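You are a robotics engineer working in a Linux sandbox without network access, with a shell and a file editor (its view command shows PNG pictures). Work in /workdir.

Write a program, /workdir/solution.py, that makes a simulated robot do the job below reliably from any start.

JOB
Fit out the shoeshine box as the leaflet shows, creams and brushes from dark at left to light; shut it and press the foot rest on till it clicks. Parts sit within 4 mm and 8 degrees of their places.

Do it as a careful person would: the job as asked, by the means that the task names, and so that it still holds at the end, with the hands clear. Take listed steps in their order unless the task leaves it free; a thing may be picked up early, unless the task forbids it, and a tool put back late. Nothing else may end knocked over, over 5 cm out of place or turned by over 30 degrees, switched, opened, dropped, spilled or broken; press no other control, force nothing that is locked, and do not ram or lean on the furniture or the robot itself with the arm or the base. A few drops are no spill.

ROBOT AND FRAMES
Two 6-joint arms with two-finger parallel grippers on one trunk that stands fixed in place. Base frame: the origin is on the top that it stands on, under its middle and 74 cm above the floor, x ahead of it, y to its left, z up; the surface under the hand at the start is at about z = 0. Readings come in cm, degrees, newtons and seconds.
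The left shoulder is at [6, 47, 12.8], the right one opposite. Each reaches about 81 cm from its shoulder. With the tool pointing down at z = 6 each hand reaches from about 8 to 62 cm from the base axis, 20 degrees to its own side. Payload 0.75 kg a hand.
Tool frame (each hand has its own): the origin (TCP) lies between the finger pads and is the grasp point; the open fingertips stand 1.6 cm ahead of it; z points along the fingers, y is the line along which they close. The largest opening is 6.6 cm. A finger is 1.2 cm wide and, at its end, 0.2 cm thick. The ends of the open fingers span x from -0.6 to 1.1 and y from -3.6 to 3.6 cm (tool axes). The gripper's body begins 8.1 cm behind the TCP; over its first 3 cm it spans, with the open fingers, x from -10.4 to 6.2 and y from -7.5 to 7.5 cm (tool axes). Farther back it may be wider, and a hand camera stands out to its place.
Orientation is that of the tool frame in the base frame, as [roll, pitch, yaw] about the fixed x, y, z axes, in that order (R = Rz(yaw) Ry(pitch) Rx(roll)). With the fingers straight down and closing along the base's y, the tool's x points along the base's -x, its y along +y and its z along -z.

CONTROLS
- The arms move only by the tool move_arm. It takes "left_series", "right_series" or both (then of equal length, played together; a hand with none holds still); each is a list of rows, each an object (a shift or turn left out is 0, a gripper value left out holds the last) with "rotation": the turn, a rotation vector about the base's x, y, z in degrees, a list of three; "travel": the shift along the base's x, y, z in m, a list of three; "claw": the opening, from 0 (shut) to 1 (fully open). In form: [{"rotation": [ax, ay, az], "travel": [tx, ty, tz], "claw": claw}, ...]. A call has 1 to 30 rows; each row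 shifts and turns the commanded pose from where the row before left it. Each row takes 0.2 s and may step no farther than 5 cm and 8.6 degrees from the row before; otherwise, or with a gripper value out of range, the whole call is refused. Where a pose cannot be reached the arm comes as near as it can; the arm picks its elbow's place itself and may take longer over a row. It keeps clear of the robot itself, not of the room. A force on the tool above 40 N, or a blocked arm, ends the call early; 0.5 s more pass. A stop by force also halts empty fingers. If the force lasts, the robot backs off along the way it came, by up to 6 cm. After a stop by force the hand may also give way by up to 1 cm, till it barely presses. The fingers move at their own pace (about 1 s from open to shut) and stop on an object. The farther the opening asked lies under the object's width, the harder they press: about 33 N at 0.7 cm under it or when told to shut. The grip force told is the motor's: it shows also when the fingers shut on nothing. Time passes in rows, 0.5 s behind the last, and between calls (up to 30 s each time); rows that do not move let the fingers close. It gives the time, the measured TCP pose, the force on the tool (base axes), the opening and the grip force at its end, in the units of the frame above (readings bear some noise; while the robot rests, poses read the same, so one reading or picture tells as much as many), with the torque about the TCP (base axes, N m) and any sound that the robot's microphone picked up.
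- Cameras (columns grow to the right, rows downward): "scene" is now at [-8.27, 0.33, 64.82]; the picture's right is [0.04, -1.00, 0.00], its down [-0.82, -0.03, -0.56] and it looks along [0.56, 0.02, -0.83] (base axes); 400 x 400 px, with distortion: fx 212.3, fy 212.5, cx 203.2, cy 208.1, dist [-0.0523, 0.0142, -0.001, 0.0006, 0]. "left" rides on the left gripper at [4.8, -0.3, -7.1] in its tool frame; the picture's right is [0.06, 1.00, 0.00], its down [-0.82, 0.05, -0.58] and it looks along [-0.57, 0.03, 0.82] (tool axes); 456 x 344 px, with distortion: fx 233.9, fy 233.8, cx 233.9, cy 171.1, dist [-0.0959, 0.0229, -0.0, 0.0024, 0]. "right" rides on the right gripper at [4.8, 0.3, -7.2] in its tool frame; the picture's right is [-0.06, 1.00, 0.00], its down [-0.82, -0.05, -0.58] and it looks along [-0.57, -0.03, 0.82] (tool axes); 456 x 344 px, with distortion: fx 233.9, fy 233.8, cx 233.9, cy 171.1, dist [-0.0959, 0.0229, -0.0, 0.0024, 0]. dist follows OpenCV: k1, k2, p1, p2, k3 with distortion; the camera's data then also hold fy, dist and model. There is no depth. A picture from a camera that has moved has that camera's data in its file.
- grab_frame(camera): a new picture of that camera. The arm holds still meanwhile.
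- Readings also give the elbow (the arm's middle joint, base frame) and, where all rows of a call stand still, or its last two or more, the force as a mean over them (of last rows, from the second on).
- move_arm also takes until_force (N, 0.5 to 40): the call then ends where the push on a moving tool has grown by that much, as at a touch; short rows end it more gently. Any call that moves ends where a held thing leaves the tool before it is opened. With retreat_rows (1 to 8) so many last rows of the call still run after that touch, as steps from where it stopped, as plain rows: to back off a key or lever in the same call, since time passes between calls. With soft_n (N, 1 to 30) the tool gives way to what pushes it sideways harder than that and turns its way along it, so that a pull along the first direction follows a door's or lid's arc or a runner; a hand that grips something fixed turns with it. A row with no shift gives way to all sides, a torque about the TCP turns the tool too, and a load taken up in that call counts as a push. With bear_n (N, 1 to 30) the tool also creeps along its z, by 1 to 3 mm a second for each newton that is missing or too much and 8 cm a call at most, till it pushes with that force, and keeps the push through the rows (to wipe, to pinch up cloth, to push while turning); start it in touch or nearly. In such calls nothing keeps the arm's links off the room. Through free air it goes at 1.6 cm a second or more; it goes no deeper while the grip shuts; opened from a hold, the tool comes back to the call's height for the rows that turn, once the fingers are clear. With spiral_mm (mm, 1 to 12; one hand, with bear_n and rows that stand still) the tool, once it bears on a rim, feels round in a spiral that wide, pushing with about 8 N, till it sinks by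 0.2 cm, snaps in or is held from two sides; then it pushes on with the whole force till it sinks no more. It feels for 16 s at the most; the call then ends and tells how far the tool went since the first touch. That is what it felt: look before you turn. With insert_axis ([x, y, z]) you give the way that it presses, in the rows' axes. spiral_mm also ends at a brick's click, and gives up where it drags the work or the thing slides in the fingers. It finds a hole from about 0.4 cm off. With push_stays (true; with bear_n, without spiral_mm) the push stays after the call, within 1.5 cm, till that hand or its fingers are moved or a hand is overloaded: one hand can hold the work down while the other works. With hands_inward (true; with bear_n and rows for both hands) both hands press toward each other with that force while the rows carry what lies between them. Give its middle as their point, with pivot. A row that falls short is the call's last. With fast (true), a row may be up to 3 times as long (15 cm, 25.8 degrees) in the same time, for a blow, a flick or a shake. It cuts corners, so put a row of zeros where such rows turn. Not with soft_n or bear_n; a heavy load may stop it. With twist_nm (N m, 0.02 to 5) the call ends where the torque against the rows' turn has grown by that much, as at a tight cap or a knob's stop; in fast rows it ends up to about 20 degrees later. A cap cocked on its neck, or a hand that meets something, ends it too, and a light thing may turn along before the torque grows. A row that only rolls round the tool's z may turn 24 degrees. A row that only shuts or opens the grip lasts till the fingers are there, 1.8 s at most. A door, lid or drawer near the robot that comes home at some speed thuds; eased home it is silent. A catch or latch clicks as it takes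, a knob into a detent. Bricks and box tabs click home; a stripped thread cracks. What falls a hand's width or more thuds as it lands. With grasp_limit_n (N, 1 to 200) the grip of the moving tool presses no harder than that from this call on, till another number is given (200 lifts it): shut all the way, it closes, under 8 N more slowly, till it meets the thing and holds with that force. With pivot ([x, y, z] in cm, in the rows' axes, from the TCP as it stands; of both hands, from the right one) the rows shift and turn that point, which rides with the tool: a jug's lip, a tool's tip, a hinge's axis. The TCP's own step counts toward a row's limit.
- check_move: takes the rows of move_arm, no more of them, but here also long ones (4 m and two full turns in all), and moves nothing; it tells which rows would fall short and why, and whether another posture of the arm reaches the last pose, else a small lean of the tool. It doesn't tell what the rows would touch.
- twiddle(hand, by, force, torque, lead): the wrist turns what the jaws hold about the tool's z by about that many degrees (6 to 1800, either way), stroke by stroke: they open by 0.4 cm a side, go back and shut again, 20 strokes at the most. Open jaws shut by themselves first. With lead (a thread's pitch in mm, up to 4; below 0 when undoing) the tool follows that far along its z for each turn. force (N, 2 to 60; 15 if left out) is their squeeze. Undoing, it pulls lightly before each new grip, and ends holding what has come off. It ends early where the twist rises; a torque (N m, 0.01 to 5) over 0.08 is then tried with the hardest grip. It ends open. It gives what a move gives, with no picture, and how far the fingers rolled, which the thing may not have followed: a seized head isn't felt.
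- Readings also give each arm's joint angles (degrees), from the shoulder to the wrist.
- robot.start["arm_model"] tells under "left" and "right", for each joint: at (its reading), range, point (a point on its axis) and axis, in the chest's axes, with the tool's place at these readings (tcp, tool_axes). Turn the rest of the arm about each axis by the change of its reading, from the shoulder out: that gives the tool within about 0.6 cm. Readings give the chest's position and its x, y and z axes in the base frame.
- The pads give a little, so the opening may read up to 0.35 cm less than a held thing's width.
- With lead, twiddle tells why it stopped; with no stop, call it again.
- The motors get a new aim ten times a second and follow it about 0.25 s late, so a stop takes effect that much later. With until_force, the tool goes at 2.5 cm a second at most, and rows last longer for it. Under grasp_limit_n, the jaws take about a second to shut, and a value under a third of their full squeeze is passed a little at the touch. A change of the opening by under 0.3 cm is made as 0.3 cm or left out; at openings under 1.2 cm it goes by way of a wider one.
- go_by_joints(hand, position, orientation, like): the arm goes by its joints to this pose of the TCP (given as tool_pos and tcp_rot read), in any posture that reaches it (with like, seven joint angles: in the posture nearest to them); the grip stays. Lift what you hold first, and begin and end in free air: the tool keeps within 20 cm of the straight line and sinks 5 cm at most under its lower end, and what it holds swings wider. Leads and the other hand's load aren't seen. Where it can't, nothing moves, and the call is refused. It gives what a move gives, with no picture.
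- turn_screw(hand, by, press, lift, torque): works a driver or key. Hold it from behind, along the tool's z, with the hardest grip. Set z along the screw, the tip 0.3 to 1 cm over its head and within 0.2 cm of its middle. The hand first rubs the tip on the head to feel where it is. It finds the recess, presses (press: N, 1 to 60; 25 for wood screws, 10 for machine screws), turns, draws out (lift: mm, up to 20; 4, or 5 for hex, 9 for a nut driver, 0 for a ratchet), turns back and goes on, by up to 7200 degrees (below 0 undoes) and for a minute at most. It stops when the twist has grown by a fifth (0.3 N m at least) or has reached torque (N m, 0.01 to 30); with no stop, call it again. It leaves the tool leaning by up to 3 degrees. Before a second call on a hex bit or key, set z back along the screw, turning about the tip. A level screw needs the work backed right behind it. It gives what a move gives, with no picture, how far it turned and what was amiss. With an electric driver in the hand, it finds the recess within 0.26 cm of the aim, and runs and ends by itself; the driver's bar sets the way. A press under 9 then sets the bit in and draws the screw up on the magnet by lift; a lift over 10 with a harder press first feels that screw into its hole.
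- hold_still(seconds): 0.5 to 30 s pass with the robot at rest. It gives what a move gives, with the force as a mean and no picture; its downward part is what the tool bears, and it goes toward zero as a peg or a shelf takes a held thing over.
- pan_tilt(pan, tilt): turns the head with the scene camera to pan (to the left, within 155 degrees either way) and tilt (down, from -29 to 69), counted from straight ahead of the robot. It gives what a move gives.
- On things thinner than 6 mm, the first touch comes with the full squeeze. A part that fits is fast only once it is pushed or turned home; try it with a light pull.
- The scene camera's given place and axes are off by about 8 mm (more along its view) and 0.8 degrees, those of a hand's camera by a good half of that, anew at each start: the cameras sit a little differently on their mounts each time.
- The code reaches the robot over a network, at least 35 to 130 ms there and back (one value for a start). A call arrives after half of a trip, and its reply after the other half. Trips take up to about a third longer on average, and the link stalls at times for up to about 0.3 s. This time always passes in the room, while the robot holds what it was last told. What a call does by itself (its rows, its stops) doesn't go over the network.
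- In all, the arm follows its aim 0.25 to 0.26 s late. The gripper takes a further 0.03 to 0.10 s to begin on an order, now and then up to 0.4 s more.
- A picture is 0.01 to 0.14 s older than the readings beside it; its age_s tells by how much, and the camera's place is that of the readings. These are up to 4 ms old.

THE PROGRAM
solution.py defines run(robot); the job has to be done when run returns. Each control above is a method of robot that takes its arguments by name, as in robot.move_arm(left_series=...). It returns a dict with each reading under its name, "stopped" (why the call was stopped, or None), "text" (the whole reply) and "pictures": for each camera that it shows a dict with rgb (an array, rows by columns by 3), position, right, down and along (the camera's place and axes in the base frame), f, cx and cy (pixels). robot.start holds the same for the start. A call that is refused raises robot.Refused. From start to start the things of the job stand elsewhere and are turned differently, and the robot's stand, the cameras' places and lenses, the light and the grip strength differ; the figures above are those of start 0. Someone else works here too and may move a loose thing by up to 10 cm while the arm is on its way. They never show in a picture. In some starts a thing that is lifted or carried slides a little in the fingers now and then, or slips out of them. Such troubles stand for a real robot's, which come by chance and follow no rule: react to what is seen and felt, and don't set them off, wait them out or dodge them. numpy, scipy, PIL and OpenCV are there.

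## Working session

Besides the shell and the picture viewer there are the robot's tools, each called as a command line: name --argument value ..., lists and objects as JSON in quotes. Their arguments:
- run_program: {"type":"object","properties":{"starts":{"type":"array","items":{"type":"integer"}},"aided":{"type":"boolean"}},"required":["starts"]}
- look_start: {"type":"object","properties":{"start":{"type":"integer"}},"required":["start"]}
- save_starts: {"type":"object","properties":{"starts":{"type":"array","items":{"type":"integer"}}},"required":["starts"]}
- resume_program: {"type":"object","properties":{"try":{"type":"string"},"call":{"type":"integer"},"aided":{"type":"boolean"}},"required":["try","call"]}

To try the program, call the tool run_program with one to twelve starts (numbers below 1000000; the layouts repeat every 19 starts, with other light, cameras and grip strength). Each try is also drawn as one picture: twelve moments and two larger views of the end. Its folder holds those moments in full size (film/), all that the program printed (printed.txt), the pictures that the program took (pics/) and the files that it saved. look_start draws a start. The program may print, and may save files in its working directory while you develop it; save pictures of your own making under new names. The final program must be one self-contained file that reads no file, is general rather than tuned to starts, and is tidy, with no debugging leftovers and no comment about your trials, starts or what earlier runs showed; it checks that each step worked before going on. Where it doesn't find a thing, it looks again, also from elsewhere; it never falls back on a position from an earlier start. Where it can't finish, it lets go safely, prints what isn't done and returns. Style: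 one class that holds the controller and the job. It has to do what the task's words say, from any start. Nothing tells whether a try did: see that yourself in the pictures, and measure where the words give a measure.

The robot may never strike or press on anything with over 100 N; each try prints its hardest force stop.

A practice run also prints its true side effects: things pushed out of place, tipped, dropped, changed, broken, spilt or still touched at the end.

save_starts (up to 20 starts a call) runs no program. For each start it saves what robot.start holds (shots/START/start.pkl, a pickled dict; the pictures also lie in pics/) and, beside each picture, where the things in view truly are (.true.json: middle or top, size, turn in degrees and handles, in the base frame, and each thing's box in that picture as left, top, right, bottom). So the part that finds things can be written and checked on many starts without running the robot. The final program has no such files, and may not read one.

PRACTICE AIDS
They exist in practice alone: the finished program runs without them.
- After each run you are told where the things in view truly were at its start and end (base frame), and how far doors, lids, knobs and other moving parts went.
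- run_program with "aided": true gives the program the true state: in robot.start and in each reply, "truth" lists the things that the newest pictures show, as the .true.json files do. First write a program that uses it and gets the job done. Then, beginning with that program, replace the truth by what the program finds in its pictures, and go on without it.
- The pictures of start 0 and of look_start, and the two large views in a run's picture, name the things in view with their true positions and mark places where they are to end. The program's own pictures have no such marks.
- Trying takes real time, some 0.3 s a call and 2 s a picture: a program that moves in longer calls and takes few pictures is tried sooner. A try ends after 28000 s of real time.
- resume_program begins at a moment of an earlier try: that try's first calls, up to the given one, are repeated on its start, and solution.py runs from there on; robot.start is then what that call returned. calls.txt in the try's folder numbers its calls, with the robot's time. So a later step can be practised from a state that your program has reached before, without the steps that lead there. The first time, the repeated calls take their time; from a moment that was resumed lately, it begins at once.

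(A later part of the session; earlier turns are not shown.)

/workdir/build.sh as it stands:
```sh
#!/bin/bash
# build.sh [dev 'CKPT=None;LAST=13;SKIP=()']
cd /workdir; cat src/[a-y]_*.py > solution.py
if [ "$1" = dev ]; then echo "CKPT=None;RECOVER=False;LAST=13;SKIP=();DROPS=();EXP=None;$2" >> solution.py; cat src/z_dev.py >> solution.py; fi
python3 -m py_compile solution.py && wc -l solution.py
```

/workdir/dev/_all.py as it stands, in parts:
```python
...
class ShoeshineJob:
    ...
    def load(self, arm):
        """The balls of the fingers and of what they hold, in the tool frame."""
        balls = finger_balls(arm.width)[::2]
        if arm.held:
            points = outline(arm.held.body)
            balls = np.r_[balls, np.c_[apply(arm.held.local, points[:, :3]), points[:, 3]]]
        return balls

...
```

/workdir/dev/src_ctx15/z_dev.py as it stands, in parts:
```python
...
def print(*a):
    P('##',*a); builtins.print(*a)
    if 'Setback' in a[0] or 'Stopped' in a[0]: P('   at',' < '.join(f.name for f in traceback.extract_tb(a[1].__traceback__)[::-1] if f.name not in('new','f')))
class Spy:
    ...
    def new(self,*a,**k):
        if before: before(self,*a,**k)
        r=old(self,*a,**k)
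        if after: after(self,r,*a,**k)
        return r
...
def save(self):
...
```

```bash
cd /workdir && ls pics | head -50; cat dev/lf2.py | head -30; python3 - <<'E'
import pickle
L=pickle.load(open('/workdir/runs/005_start0/log.pkl','rb'))
for i,(tag,cam,r) in enumerate(L): 
    p=r['pictures'][cam]; print(i,tag,cam,p['position'],p['along'],p['down'],p['rgb'].shape)
E
```

```text
f1.png
l1.png
l2.png
m.png
m1.png
m2.png
panel_-15_-1.5.png
panel_-15_-10.png
panel_-15_7.png
panel_-5_-1.5.png
panel_-5_-10.png
panel_-5_7.png
panel_15_-1.5.png
panel_15_-10.png
panel_15_7.png
panel_5_-1.5.png
panel_5_-10.png
panel_5_7.png
sc12.png
import numpy as np,cv2
from scipy.optimize import least_squares
from scipy.ndimage import map_coordinates,gaussian_filter
np.set_printoptions(precision=2,suppress=True)
im=cv2.imread('../pics/panel_-15_-1.5.png'); g=np.log(gaussian_filter(im.mean(2),1.5)+20); ridge=gaussian_filter(g,6)-g
pts=[((-8.4,-12.9,7.4),(372,163)),((-8.4,12.9,7.4),(1106,355)),((8.4,-12.9,7.4),(197,547)),((8.4,12.9,7.4),(947,740)),((8.4,-12.9,0),(198,692)),((8.4,12.9,0),(950,890)),((-3.2,14.9,3),(1117,576)),((3.2,14.9,3),(1056,724)),((-5.5,16.5,3),(1185,533)),((5.5,16.5,3),(1081,791)),((5.5,16.5,0),(1083,851)),((-2.8,-15.9,4),(226,331)),((2.8,-15.9,4),(167,456))]
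X=np.array([p for p,_ in pts]); U=np.array([u for _,u in pts],float)
def proj(p,X):
    h=np.c_[X,np.ones(len(X))]; a=h@p[:8].reshape(2,4).T
    return (a-[700,500])/(1+(a-[700,500])@p[8:10]*1e-5)[:,None]+[700,500]
p=least_squares(lambda p:(proj(p,X)-U).ravel(),np.zeros(10)).x; print(p,(proj(p,X)-U).round(1).tolist())
def line(a,b,n=30): a,b=np.array(a,float),np.array(b,float); return a+np.linspace(.08,.92,n)[:,None]*(b-a),np.tile(b-a,(n,1))
def circ(c,r,n=40,a0=0,a1=360): t=np.radians(np.linspace(a0,a1,n,endpoint=False)); return np.array(c)+r*np.c_[np.cos(t),np.sin(t),0*t],np.c_[-np.sin(t),np.cos(t),0*t]
def cat(L): return np.vstack([l[0] for l in L]),np.vstack([l[1] for l in L])
def meas(p,S,reach=7):
    u=proj(p,S[0]); t=proj(p,S[0]+1e-3*S[1])-u; t/=np.linalg.norm(t,axis=1)[:,None]; n=t[:,::-1]*[1,-1]; o=np.arange(-reach,reach+.01,.25)
    q=u[:,None]+o[:,None]*n[:,None]; r=map_coordinates(ridge,[q[...,1],q[...,0]],order=1); return u+o[r.argmax(1)][:,None]*n,n
def rect(x,y,z): return [line((-x,-y,z),(-x,y,z)),line((x,-y,z),(x,y,z)),line((-x,-y,z),(x,-y,z)),line((-x,y,z),(x,y,z))]
S=cat(rect(8.4,12.9,7.4)+rect(7.5,12,7.4)+[line((8.4,-12.9,0),(8.4,12.9,0)),line((8.4,12.9,0),(8.4,12.9,7.4),15),line((8.4,-12.9,0),(8.4,-12.9,7.4),15),line((-5.5,16.5,3),(5.5,16.5,3)),line((-7.5,-12,7.4),(-7.5,-12,3),10)])
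for k in range(4):
    m,n=meas(p,S); res=least_squares(lambda p:((proj(p,S[0])-m)*n).sum(1),p,loss='cauchy'); p=res.x
print(p,[np.median(x).round(1) for x in np.split(res.fun,np.cumsum([30]*9+[15,15,30]))])
out=im.copy()
def show(S,c=(0,255,0)):
    for u in proj(p,S[0]): cv2.circle(out,tuple(np.round(u).astype(int).tolist()),1,c,-1)
show(S)
for y in (-8.1,0,8.1):
    v=np.array([-3.9,y,1.6]); f=lambda v:circ((v[0],v[1],6.0),v[2])
    for k in range(5):
        m,n=meas(p,f(v),6); res=least_squares(lambda v:((proj(p,f(v)[0])-m)*n).sum(1),v,loss='cauchy'); v=res.x
0  right [ 29.43 -10.24  27.17] [-0.8708 -0.2012 -0.4486] [-0.0645 -0.8578  0.51  ] (344, 456, 3)
1  right [ 32.68 -10.86  20.35] [-0.8909 -0.1758 -0.4188] [-0.1321 -0.782   0.6092] (344, 456, 3)
2  right [ 36.5  -11.1   12.62] [-0.9042 -0.1679 -0.3928] [-0.1708 -0.7007  0.6927] (344, 456, 3)
3  right [38.   -1.78 12.75] [-0.8746 -0.1965 -0.4432] [-0.1095 -0.8105  0.5755] (344, 456, 3)
4  right [34.49 -1.07 18.54] [-0.8736 -0.2074 -0.4401] [-0.0508 -0.8607  0.5065] (344, 456, 3)
5  right [30.51 -0.45 26.02] [-0.8503 -0.2221 -0.4773] [ 0.0153 -0.9166  0.3994] (344, 456, 3)
6  left [32.66 19.59 26.95] [-0.9555  0.0611 -0.2885] [-0.2914 -0.0451  0.9555] (344, 456, 3)
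7  left [36.06 19.46 19.75] [-0.9375 -0.0926 -0.3356] [-0.2328 -0.5498  0.8021] (344, 456, 3)
8  left [39.55 18.85 12.37] [-0.936  -0.0899 -0.3405] [-0.2328 -0.5678  0.7896] (344, 456, 3)
9  left [38.96  9.07 11.82] [-0.9529 -0.0122 -0.303 ] [-0.2852 -0.3034  0.9092] (344, 456, 3)
10  left [35.67  9.1  18.52] [-0.9567  0.0052 -0.2909] [-0.2819 -0.2638  0.9225] (344, 456, 3)
11  left [31.81  9.76 26.38] [-0.9559  0.0988 -0.2767] [-0.2715  0.0628  0.9603] (344, 456, 3)
```

```bash
cd /workdir && python3 - <<'E'
from PIL import Image
im=Image.new('RGB',(1600,900),'white')
for j,r in enumerate(('7','-1.5','-10')):
    for i,c in enumerate(('-15','-5','5','15')):
        p=Image.open(f'pics/panel_{c}_{r}.png'); im.paste(p.resize((400,300),Image.LANCZOS),(i*400,j*300))
im.save('pics/m.png')
E
```

```text
(no output)
```

View /workdir/pics/m.png

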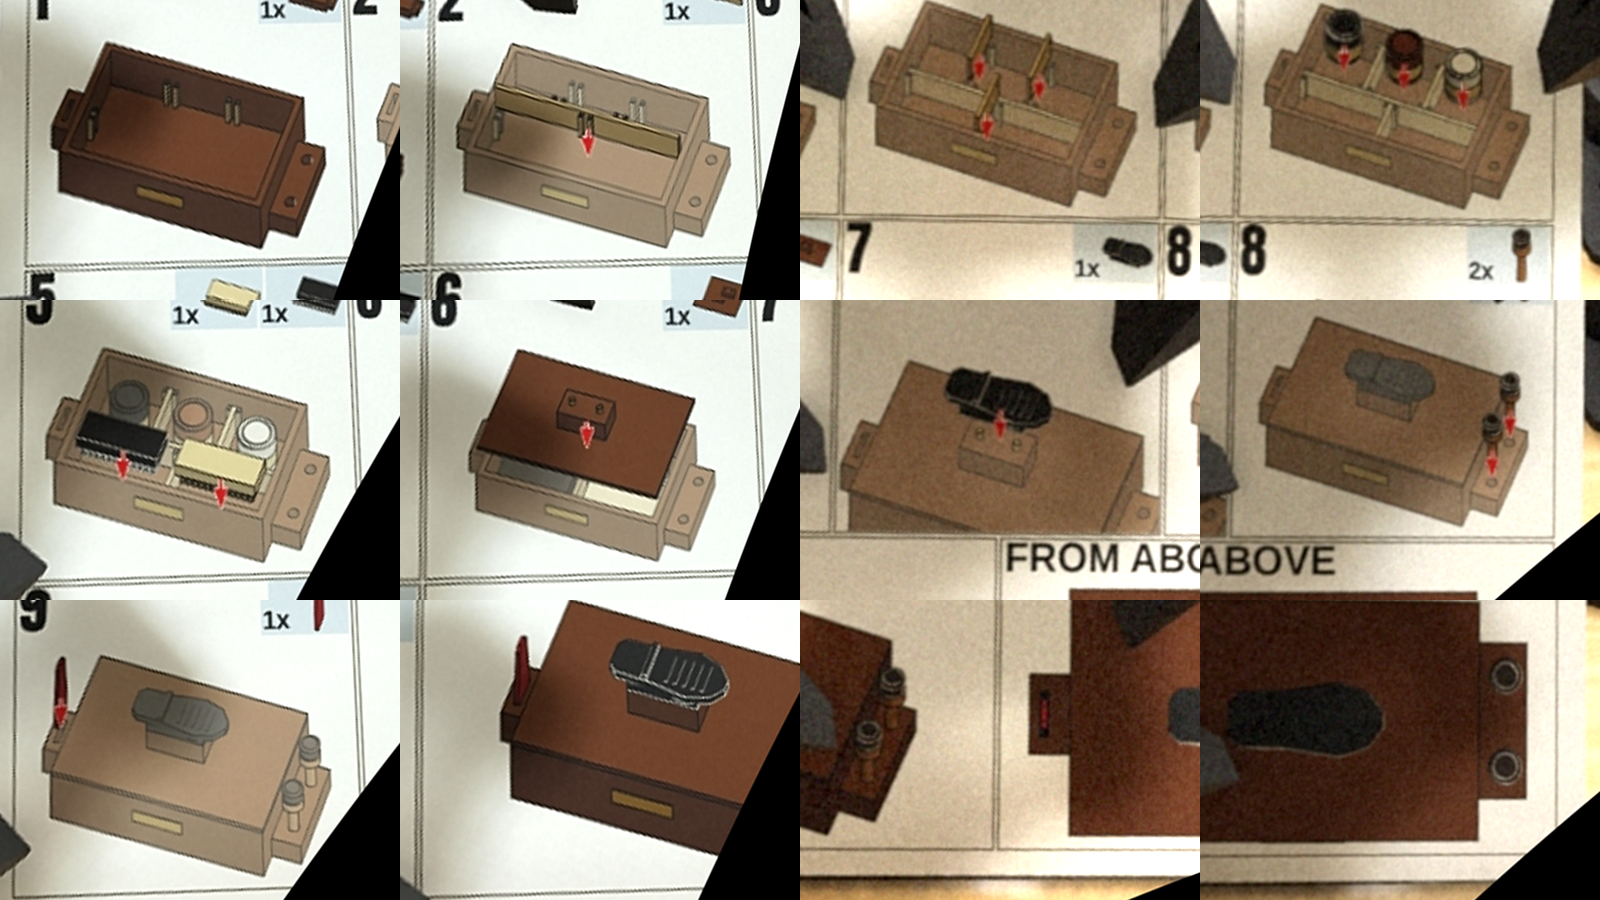

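```bash
cd /workdir && cat src/e_plan.py src/g_move.py
```

```text
# ---------------------------------------------------------------- planning

def handling(turns, pinches, gate=0.0, entries=((0, 0),), drops=(0.1,), tilts=(0,), awkward=np.inf):
    """How a kind of part is handled.

    turns: in how many ways, about its z, it may be put in; only round parts have a choice.
    pinches: the places where it can be held.
    gate: the height over its seat at which it enters a groove or hole.
    entries: ways to pass the box's rim with room to spare, as a shift away from the wall and a turn.
    drops, tilts: the heights and the tilts about y at which it may be let go; it lands toward its tilt.
    awkward: the cost of a plan from which on the part is first set down in a better place."""
    releases = [(pose(turn(1, tilt), (-0.02 * tilt, 0, drop + 2 * np.radians(abs(tilt)))),
                 drop * (0.3 if gate else 1) + 0.04 * abs(tilt))
                for drop in drops for tilt in tilts]
    return SimpleNamespace(turns=pose(turn(2, np.arange(turns) * 360 / turns)), pinches=pinches,
                           gate=gate, entries=entries, releases=releases, awkward=awkward)


def pinch(axis, width, ys, zs, cost=0.0, xs=(0,), depth=0.0):
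    """Points where the fingers close along a part's axis, their tips reaching this much deeper than usual."""
    return SimpleNamespace(axis=axis, width=width, points=spots(xs, ys, zs), cost=cost, depth=depth)


FALLEN = 3.0  # the cost of a pinch that is meant for a part that has fallen over
JAR = handling(24, [pinch(0, 4.7, [0], [4.3], 0.1), pinch(0, 4.64, [0], [2.4]), pinch(0, 4.64, [0], [0.9], FALLEN)],
               drops=(0.1, 0.5))
BRUSH = handling(1, [pinch(0, 4, (-3.6, -2.4, -1.2, 0, 1.2, 2.4, 3.6), [2.7]),
                     pinch(2, 3.4, (-3, 0, 3), [1.7], FALLEN)],
                 drops=(0.1, 0.5, 0.9), tilts=(0, -3, 3, -6, 6, -9, 9))
HANDLING = {
    "long divider": handling(1, [pinch(0, 0.6, (-10.5, -9, -7.5, -6.5, 6.5, 7.5, 9, 10.5), (2, 2.8)),
                                 pinch(2, 4, (-10, -6.5, -2, 2, 6.5, 10), [2], FALLEN)],
                             gate=4.1, entries=((0, -15), (0, 15)), drops=(0.1, 1.5)),
    "short divider": handling(1, [pinch(0, 0.6, (-2.6, -1.3, 0, 1.3, 2.6), (2, 2.8)),
                                  pinch(2, 4, (-2, 0, 2), [2], FALLEN, (-0.55, 0.55))],
                              gate=4.1, entries=((0.7, 0),), drops=(0.1, 1.5)),
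    "black cream": JAR, "brown cream": JAR, "white cream": JAR,
    "black brush": BRUSH, "cream brush": BRUSH,
    "lid": handling(1, [pinch(0, 4, (-1, 0, 1), [2.8])], gate=0.55, drops=(0,), awkward=1.5),
    "foot rest": handling(1, [pinch(0, 4, (-2.6, -1.8), [1.1]), pinch(0, 5.1, [2.3], [1.85], 1.2, depth=1),
                              pinch(0, 5.1, [2.3], [1.85], 1.4, depth=0.4), pinch(2, 2.1, (0, 2), [1.05], FALLEN)],
                          gate=1.05, drops=(0.3,)),
    "dauber": handling(24, [pinch(0, 2.5, [0], [6.9]), pinch(0, 1.2, [0], [4], 0.5)], gate=2.2, drops=(0, 0.7)),
    "shoe horn": handling(1, [pinch(1, 0.4, [0], (3.5, 5, 6.5, 8, 9.2)), pinch(0, 3, (-0.65, 0.65), [2], FALLEN)],
                          gate=3.2, drops=(0, 1.2)),
}
# The leaflet's steps: the part, what it sits on, and its place there.
STEPS = (
    ("long divider", "box", at(0, 0, 0.8)),
    ("short divider", "box", at(-3.9, -4, 0.8, 90)),
    ("short divider", "box", at(-3.9, 4, 0.8, 90)),
    ("short divider", "box", at(3.9, 0, 0.8, 90)),
    ("black cream", "box", at(-3.9, -8, 0.8)),
    ("brown cream", "box", at(-3.9, 0, 0.8)),
    ("white cream", "box", at(-3.9, 8, 0.8)),
    ("black brush", "box", at(3.9, -6.1, 0.8)),
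    ("cream brush", "box", at(3.9, 6.1, 0.8)),
    ("lid", "box", at(0, 0, 6.85)),
    ("foot rest", "lid", at(0, 0, 4.45)),
    ("dauber", "box", at(-3.2, 14.9, 0.8)),
    ("dauber", "box", at(3.2, 14.9, 0.8)),
    ("shoe horn", "box", at(0, -14.85, 0.8)),
)
LID_STEP = [kind for kind, _, _ in STEPS].index("lid")
LARGE = ("board", "leaflet", "box", "lid")
WANTED = Counter(["board", "leaflet", "box"] + [kind for kind, _, _ in STEPS])

LOWEST = np.array([-170, -60, 27, -168, 12, -168])
HIGHEST = np.array([170, 67, 150, 168, 108, 168])
EASY = np.array([10, 6, 14, 15, 15, 15])  # a joint this far inside its range costs nothing
LEVERS = np.array([1, 1, 0.8, 0.35, 0.35, 0.25])  # cm that the hand moves for a degree
ARM_ROOM, PALM_ROOM = (1.0, 3.0), (0.7, 2.2)  # the least room, and ample room
STANDOFF = 6.0
HANDOVER_COST = 2.5
# How the hand may differ from a true grasp, and at what cost.
SKEWS = ([(at(yaw=side * angle), cost) for angle, cost in ((0, 0), (5, 1), (10, 3), (15, 6)) for side in (-1, 1)][1:]
         + [(pose(turn(axis, angle), 0.4 * Z), 4.0) for axis in (0, 1) for angle in (-8, 8)])


def strain(room, least, ample):
    """Nothing with ample room, 1 with the least that is allowed, infinite below that."""
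    return np.where(room < least, np.inf, (np.maximum(ample - room, 0) / (ample - least)) ** 2)


def posture_cost(q):
    return strain(np.minimum(q - LOWEST, HIGHEST - q), 0, EASY).sum(-1)


def in_range(q, start):
    """Whether joint angles keep to their ranges, or at least get no worse than at the start."""
    return ((q > np.minimum(LOWEST - 5, start - 1)) & (q < np.maximum(HIGHEST + 3, start + 1))).all(-1)


def arm_clearance(obstacles, upper, fore):
    return np.minimum(clearance(obstacles, upper, UPPER_BALLS, ARM_ROOM[1]),
                      clearance(obstacles, fore, FORE_BALLS, ARM_ROOM[1]))


def reach_cost(arm, stations, width, obstacles, finger_room):
    """The cost of the worst of some tool poses, for many such sets (the first index is the station's)."""
    q = solve(arm, np.array(stations))
    leaps = np.abs(np.diff(q, axis=0)).max((0, 2), initial=0) > 45
    costs = posture_cost(q) + np.where(leaps, np.inf, 0)
    width = np.broadcast_to(width, q.shape[1])
    for angles, cost in zip(q, costs):
        left = np.isfinite(costs).all(0)
        cost[left] += strain(arm_clearance(obstacles, *links(arm, angles[left])[:2]), *ARM_ROOM)
        for room in (PALM_ROOM, finger_room):
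            left = np.isfinite(costs).all(0)
            balls = PALM_BALLS if room is PALM_ROOM else finger_balls(width[left])
            cost[left] += strain(clearance(obstacles, links(arm, angles[left])[2], balls, room[1]), *room)
    return costs.max(0)


@lru_cache(maxsize=None)
def grasps(kind):
    """Tool poses in the part's frame that hold it, with their widths and costs."""
    poses, widths, costs, body = [], [], [], SHAPES[kind]
    for hold in HANDLING[kind].pinches:
        facing = np.roll(np.eye(3), hold.axis - 1, 0) @ turn(1, np.arange(0, 360, 10))
        for point in hold.points:
            for flip in (0, 180):
                poses += list(pose(facing @ turn(2, flip), point) @ at(*(hold.depth * Z - PINCH)))
                widths += [hold.width] * len(facing)
                costs += [hold.cost + 0.08 * norm(point - body.centre)] * len(facing)
    poses, widths, costs, itself = np.array(poses), np.array(widths), np.array(costs), [(body, at())]
    keep = ((clearance(itself, poses, finger_balls(widths + 0.7), 1) > 0.25)
            & (clearance(itself, poses, PALM_BALLS, 2) > 1))
    return SimpleNamespace(poses=poses[keep], widths=widths[keep], costs=costs[keep])


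@lru_cache(maxsize=None)
def all_grasps(kind):
    """The same for each of the turns in which the part may be put in."""
    table, turns = grasps(kind), HANDLING[kind].turns
    return SimpleNamespace(poses=(turns[:, None] @ table.poses).reshape(-1, 4, 4),
                           widths=np.tile(table.widths, len(turns)), costs=np.tile(table.costs, len(turns)))


def varied(poses, costs, count, gap=2.5):
    """The indices of some cheap tool poses that differ from each other."""
    return spaced(apply(poses, np.array([PINCH, PINCH, PINCH, (2, 0, -6)])).reshape(-1, 12), costs, count, gap)


def backed(T, length):
    return T @ at(z=-length)


def picking_cost(arm, tools, widths, obstacles, rise):
    """For each tool pose, the least cost of picking there, and the pose, a little askew if need be."""
    best, where = np.full(len(tools), np.inf), tools.copy()
    pinches = apply(tools, PINCH[None])[:, 0]
    for skew, extra in SKEWS:
        k = np.nonzero(best > extra)[0]
        T = shifted(skew @ shifted(tools[k], -pinches[k]), pinches[k])
        stations = [T, backed(T, STANDOFF / 2), backed(T, STANDOFF), shifted(T, rise * Z)]
        cost = extra + reach_cost(arm, stations, widths[k] + 0.6, obstacles, (0.15, 0.9))
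        better = cost < best[k]
        best[k[better]], where[k[better]] = cost[better], T[better]
    return best, where


def placing_cost(arm, kind, seat, rise, grips, widths, obstacles):
    """For each grip, the least cost of putting the part on its seat, and the pose to let go in."""
    turns = HANDLING[kind].turns
    best, where = np.full(len(grips), np.inf), np.zeros((len(grips), 4, 4))
    for release, extra in HANDLING[kind].releases:
        tools = ((release @ turns)[:, None] @ grips).reshape(-1, 4, 4)
        stations = [seat @ shifted(tools, height * Z) for height in np.array([0, 0.4, 1]) * (rise - release[2, 3])]
        cost = extra + reach_cost(arm, stations, np.tile(widths + 0.4, len(turns)), obstacles, (0.05, 0.6))
        cost = cost.reshape(len(turns), -1)
        better = cost.min(0) < best
        best[better], where[better] = cost.min(0)[better], (release @ turns)[cost.argmin(0)][better]
    return best, where


def sharing_cost(grip, width, others, widths):
    """The cost of a second hand taking hold beside a first that then draws back."""
    first = [(body, backed(grip, back)) for back in (0, STANDOFF)
             for body in (fingers_shape(round(width + 1, 1)), link_shape(PALM))]
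    cost = np.zeros(len(others))
    for back in (0, STANDOFF):
        left = np.isfinite(cost)
        cost[left] += strain(clearance(first, backed(others[left], back), PALM_BALLS, 3.5), 1.5, 3.5)
        left = np.isfinite(cost)
        fingers = finger_balls(widths[left] + 1.2)
        cost[left] += strain(clearance(first, backed(others[left], back), fingers, 1.5), 0.5, 1.5)
    return cost


@lru_cache(maxsize=None)
def sharing_row(kind, k):
    """For each grasp of a kind, the cost of sharing the part with grasp k."""
    table, every = grasps(kind), all_grasps(kind)
    costs = sharing_cost(table.poses[k], table.widths[k], every.poses, every.widths)
    return costs.reshape(-1, len(table.poses)).min(0)


def relay_cost(kind, onward):
    """For each grasp, the cost of handing over to another hand whose grasps cost this much."""
    table = grasps(kind)
    rows = [onward[k] + sharing_row(kind, k) for k in varied(table.poses, onward, 12, 4)]
    return HANDOVER_COST + table.costs + np.min(rows + [np.full(len(onward), np.inf)], 0)


@lru_cache(maxsize=1)
def attitudes():
    return Rotation.random(1500, random_state=0).as_matrix()


def meeting(body, giver, grip, taker, other, places, obstacles):
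    """The least cost of a hand-over at one of some places, and the part's pose there."""
    parts = pose(attitudes()[:, None], places).reshape(-1, 4, 4) @ at(*-(grip[:3, 3] + other[:3, 3]) / 2)
    sides = [(arm, np.array([parts @ G, backed(parts @ G, STANDOFF)])) for arm, G in ((giver, grip), (taker, other))]
    ease = 0.02 * parts[:, 2, 3] + 0.002 * angle_between(parts[:, :3, 2], Z)
    few = np.argsort(ease + sum(posture_cost(solve(arm, tools)).sum(0) for arm, tools in sides))[:150]
    cost = ease[few] + sum(reach_cost(arm, tools[:, few], WIDEST, obstacles, (3, 5)) for arm, tools in sides)
    cost += strain(clearance(obstacles, parts[few], outline(body), 4), 2, 4)
    return cost.min(), parts[few[cost.argmin()]]


def viewpoints(mount, target, distances, tilts):
    """Tool poses from which the hand's camera has a point in the free part of its picture."""
    toward = turn(2, np.arange(0, 360, 20))[:, None] @ turn(1, 180 - np.array(tilts))
    eyes = pose(toward, target).reshape(-1, 1, 4, 4) @ pose(position=-np.outer(distances, Z))
    return eyes.reshape(-1, 1, 4, 4) @ pose(turn(2, np.arange(0, 360, 20)) @ turn(0, -15)) @ inv(mount)


def resample(points, lengths, shares):
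    along = np.r_[0, np.cumsum(lengths + 1e-9)]
    return np.stack([np.interp(shares * along[-1], along, column) for column in points.T], -1)


def best_route(arm, routes, load, obstacles):
    """Of some routes through joint space with the same ends, the roomiest short one."""
    lengths = norm(np.diff(routes, axis=1) * LEVERS)
    count = int(lengths.sum(1).max() / 2.5) + 8
    q = np.array([resample(route, steps, np.linspace(0, 1, count)) for route, steps in zip(routes, lengths)])
    upper, fore, tool = links(arm, q)
    cost = 0.02 * lengths.sum(1) + np.where(in_range(q, q[0, 0]).all(1), 0, np.inf)
    for room, least, ample in ((arm_clearance(obstacles, upper, fore), 1.2, ARM_ROOM[1]),
                               (clearance(obstacles, tool, PALM_BALLS, 4), 1.5, 4),
                               (clearance(obstacles, tool, load, 4), 1.5, 4)):
        least = min(least, room[0, [0, -1]].min() - 0.2)
        cost += strain(room, least, ample).mean(1) * lengths.sum(1) * 0.5
    return routes[cost.argmin()] if np.isfinite(cost.min()) else None

    # ---------------------------------------------------------------- moving

    def take_in(self, arm, reply):
        """Note a move's readings; a move that ended early leaves the commanded poses in doubt."""
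        stopped, short = reply["stopped"], "out of reach" in reply["text"]
        for each in self.arms:
            self.note(each, tool_reading(reply, each.name))
            each.width = reply[each.name + "_gripper_width"]
            if stopped or short and each is arm:
                each.command, each.side, each.adrift = each.reading + each.lead * (not stopped), np.zeros(6), True
        self.clicked |= "snap" in reply["text"] or "click" in reply["text"]
        for each in self.arms:
            if each.held and each.width < 0.4 * each.grip_width:
                thing, each.held = each.held, None
                self.forget(thing)
                raise RuntimeError(f"the {thing.kind} has slipped out of the fingers")
        return stopped or short

    def anchor(self, arm):
        """In free air, make the commanded pose known by giving it outright; the wrist has to stay bent down."""
        command = np.clip(arm.reading, LOWEST, HIGHEST)
        tool = links(arm, command)[2]
        for _ in range(3):
            reply = self.robot.go_by_joints(
                hand=arm.name, position=tool[:3, 3].tolist(), like=np.insert(command, 2, 0).tolist(),
                orientation=Rotation.from_matrix(tool[:3, :3]).as_euler("xyz", degrees=True).tolist())
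            arm.command, arm.adrift = command, reply[arm.name + "_joint angles"][5] < 0
            self.take_in(arm, reply)
            arm.lead, arm.side = np.clip(command - arm.reading, -1.5, 1.5), np.zeros(6)
            if not arm.adrift:
                return

    def send(self, arm, commands):
        """Play commanded joint angles as rows of shifts and turns."""
        rows, before = [], links(arm, arm.command)[2]
        for T in links(arm, np.clip(commands, LOWEST - 5, HIGHEST + 3))[2]:
            travel, rotation = T[:3, 3] - before[:3, 3], twist(T @ inv(before))[3:]
            count = int(max(norm(travel) / 4.8, norm(rotation) / 8.4)) + 1
            rows += [{"travel": (travel / count / 100).tolist(), "rotation": (rotation / count).tolist()}] * count
            before = T
        arm.command = solve(arm, before)
        for first in range(0, len(rows), 30):
            reply = self.robot.move_arm(**{arm.name + "_series": rows[first:first + 30]})
            if self.take_in(arm, reply):
                raise RuntimeError(f"the {arm.name} arm was stopped: {reply['stopped'] or 'out of reach'}")

    def set_opening(self, arm, width):
        if width == 0 or abs(width - arm.width) > 0.2:
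            self.take_in(arm, self.robot.move_arm(**{arm.name + "_series": [{"claw": min(width / WIDEST, 1.0)}]}))

    def drive(self, arm, path, pace):
        """Follow true joint angles, leading each joint by its friction and its sag."""
        tools = links(arm, path)[2]
        turns = Rotation.from_matrix(tools[1:, :3, :3] @ np.swapaxes(tools[:-1, :3, :3], 1, 2)).magnitude()
        efforts = np.maximum(norm(np.diff(tools[:, :3, 3], axis=0)), np.degrees(turns) / 1.8) / pace
        time = np.linspace(0, 1, int(efforts.sum()) + 3)[1:]
        path = resample(path, efforts, time - 0.05 * np.sin(2 * np.pi * time))
        path = path - self.offsets(arm, path)
        commands, still, far = [], arm.reading, norm(path[-1] - arm.reading) > 5
        for q in path:
            moves = np.abs(q - still) > 0.1
            arm.side, still = np.where(moves, np.sign(q - still), arm.side), np.where(moves, q, still)
            commands.append(q + arm.lead + arm.side * PLAY)
        self.send(arm, commands + commands[-1:] * int(far))
        error = twist(inv(tools[-1]) @ arm.pose)
        if (norm(error[:3]) > 2.5 or norm(error[3:]) > 5) and not arm.adrift:
            arm.adrift = True
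            raise RuntimeError(f"the {arm.name} arm is held back")
        arm.lead = np.clip(arm.lead + (1 if far else 0.7) * (path[-1] - arm.reading), -3, 3)

    def straight_path(self, arm, target):
        """The joint angles on the tool's straight way to a pose, or None."""
        rotation, travel = twist(target @ inv(arm.pose))[3:], target[:3, 3] - arm.pose[:3, 3]
        shares = np.linspace(0, 1, 12)[:, None]
        turns = Rotation.from_rotvec(shares * rotation, degrees=True).as_matrix()
        path = solve(arm, pose(turns @ arm.pose[:3, :3], arm.pose[:3, 3] + shares * travel))
        return path if in_range(path, path[0]).all() and np.abs(np.diff(path, axis=0)).max() < 20 else None

    def glide(self, arm, target, pace=1.0):
        path = self.straight_path(arm, target)
        if path is None:
            raise RuntimeError(f"the {arm.name} arm cannot move straight there")
        self.drive(arm, path, pace)

    def settle(self, arm, target):
        """Come down onto a pose; a miss is learnt and made good by coming down the same way again."""
        self.glide(arm, target)
        for allowed in (0.13, 0.14, 0.15, 0.17, 0.19, 0.22, 0.26, 0.3):
            if norm((target - arm.pose)[:3, 3] * (1, 1, 0.35)) < allowed:
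                return
            lead = arm.lead
            self.glide(arm, shifted(target, 1.2 * Z))
            arm.lead = lead
            self.glide(arm, target)

    def lift(self, arm, height):
        """Raise a hand straight up, as far as the arm can."""
        for share in (1, 0.8, 0.6, 0.4, 0.2):
            path = self.straight_path(arm, shifted(arm.pose, share * height * Z))
            if path is not None:
                return self.drive(arm, path, 1.0)

    def nudge(self, arm, step):
        """Shift the commanded pose a little; a reversal of the waist needs an extra push."""
        across = turn(2, arm.angles[0])[:, 1]
        if abs(step @ across) > 0.04:
            step = step + 0.2 * across * (np.sign(step @ across) - arm.side[0])
        shares = np.linspace(0, 1, int(norm(step) / 0.55) + 2)[1:, None]
        commands = solve(arm, shifted(links(arm, arm.command)[2], shares * step))
        arm.side = np.clip(arm.side + (commands[-1] - arm.command) / PLAY, -1, 1)
        self.send(arm, commands)

    def wiggle(self, arm, target, twirl):
        """Move the held part a little toward a tool pose in a fading circle, which frees the joints.

        On the way it is turned to and fro about the vertical by twirl degrees."""
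        foot, aim = (apply(T, arm.held.local[:3, 3])[0] for T in (arm.pose, target))
        goal = shifted(at(yaw=twist(target @ inv(arm.pose))[5]) @ shifted(arm.pose, -foot), aim)
        goal[:2, 3] = 0.7 * goal[:2, 3] + 0.3 * arm.pose[:2, 3]
        step = solve(arm, goal) - arm.angles - arm.side * PLAY
        turning = solve(arm, shifted(at(yaw=twirl) @ shifted(arm.pose, -foot), foot)) - arm.angles
        rates = (solve(arm, shifted(arm.pose, 0.1 * np.array([X, Y]))) - arm.angles).T @ (10, 10j)
        time = np.arange(1, 17)[:, None] / 16
        swing = (0.15 * (1 - time) * rates + (1.6 - 0.6 * time) * PLAY * rates / np.abs(rates)) * (time < 1)
        self.send(arm, arm.command + step * np.minimum(2.5 * time, 1) + turning * np.sin(2 * np.pi * time)
                  + (swing * np.exp(6.4j * np.pi * time)).real)
        arm.side = np.zeros(6)

    def load(self, arm):
        """The balls of the fingers and of what they hold, in the tool frame."""
        balls = finger_balls(arm.width)[::2]
        if arm.held:
            points = outline(arm.held.body)
            balls = np.r_[balls, np.c_[apply(arm.held.local, points[:, :3]), points[:, 3]]]
        return balls

    def obstacles(self, arm, *without):
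        """What an arm has to keep clear of when it travels."""
        return self.bodies(arm.held, *without) + self.arm_bodies(arm.other)

    def route_to(self, arm, goal):
        """A way to true joint angles that lifts the arm as far as it needs, or None."""
        lifts = np.outer((0, 5, 11, 19, 32), np.eye(6)[1])
        routes = [(arm.angles, arm.angles - a, goal - b, goal) for a in lifts for b in lifts]
        away = np.r_[PARKED[:3], (arm.angles + goal)[3:] / 2]
        detours = [(arm.angles, arm.angles - a, away, goal - b, goal) for a in lifts[::2] for b in lifts[::2]]
        for choices in (routes, detours):
            if (route := best_route(arm, np.array(choices), self.load(arm), self.obstacles(arm))) is not None:
                return route
        return None

    def travel(self, arm, goal):
        route = self.route_to(arm, goal)
        if route is None:
            self.draw_back(arm)
            route = self.route_to(arm, goal)
        if route is None:
            raise RuntimeError(f"no free way for the {arm.name} arm")
        lengths = norm(np.diff(route, axis=0) * LEVERS)
        self.drive(arm, resample(route, lengths, np.linspace(0, 1, 120)), 3.0)

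    def park(self, arm):
        goal = PARKED + np.clip(arm.angles, -60, 60) * (0, 0, 0, 0.5, 0, 1)
        if norm((goal - arm.angles)[:3]) > 8:
            self.travel(arm, goal)
        if arm.adrift:
            self.anchor(arm)

    def raise_arms(self):
        for arm in self.arms:
            for goal in (np.r_[arm.angles[0], PARKED[1:3], arm.angles[3:]], PARKED):
                self.drive(arm, np.linspace(arm.angles, goal, 20), 3.0)

    def draw_back(self, arm):
        """Get a hand out of close quarters by the straight ways that leave it most room."""
        for _ in range(3):
            obstacles, load, best = self.obstacles(arm), self.load(arm), (0.0, None)
            balls = np.r_[load, PALM_BALLS]
            now = clearance(obstacles, arm.pose, balls, 4)
            for way in unit(np.array([Z, -arm.pose[:3, 2], Z - arm.pose[:3, 2], Z - X, Z + Y, Z - Y])):
                path = self.straight_path(arm, shifted(arm.pose, 5 * way))
                if now < 2.5 and path is not None:
                    upper, fore, tool = links(arm, path)
                    room = np.minimum(clearance(obstacles, tool, balls, 4), arm_clearance(obstacles, upper, fore) + 1)
                    gain = room[-1] - room[0] + 0.3 * way[2] - 5 * max(min(room[0], 0.5) - room.min() - 0.1, 0)
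                    best = max(best, (gain, path), key=lambda option: option[0])
            if best[1] is None:
                return
            self.drive(arm, best[1], 1.0)

    def opening_for(self, tool, width, obstacles):
        """The widest useful opening around a part that leaves the fingers some room."""
        spares = np.array([2.0, 1.5, 1.1, 0.8, 0.5])
        openings = np.clip(width + spares, 1.25, WIDEST)
        room = clearance(obstacles[2:], tool, finger_balls(openings), 2)
        return openings[np.argmax(np.minimum(spares / 2, room) + 0.01 * spares)]
```

```bash
cd /workdir && ./build.sh && cp solution.py dev/clean_v2.py && awk 'length>120' solution.py | wc -l; python3 -m pyflakes solution.py 2>&1 | head
```

```text
2387 solution.py
0
python3.13: No module named pyflakes
```

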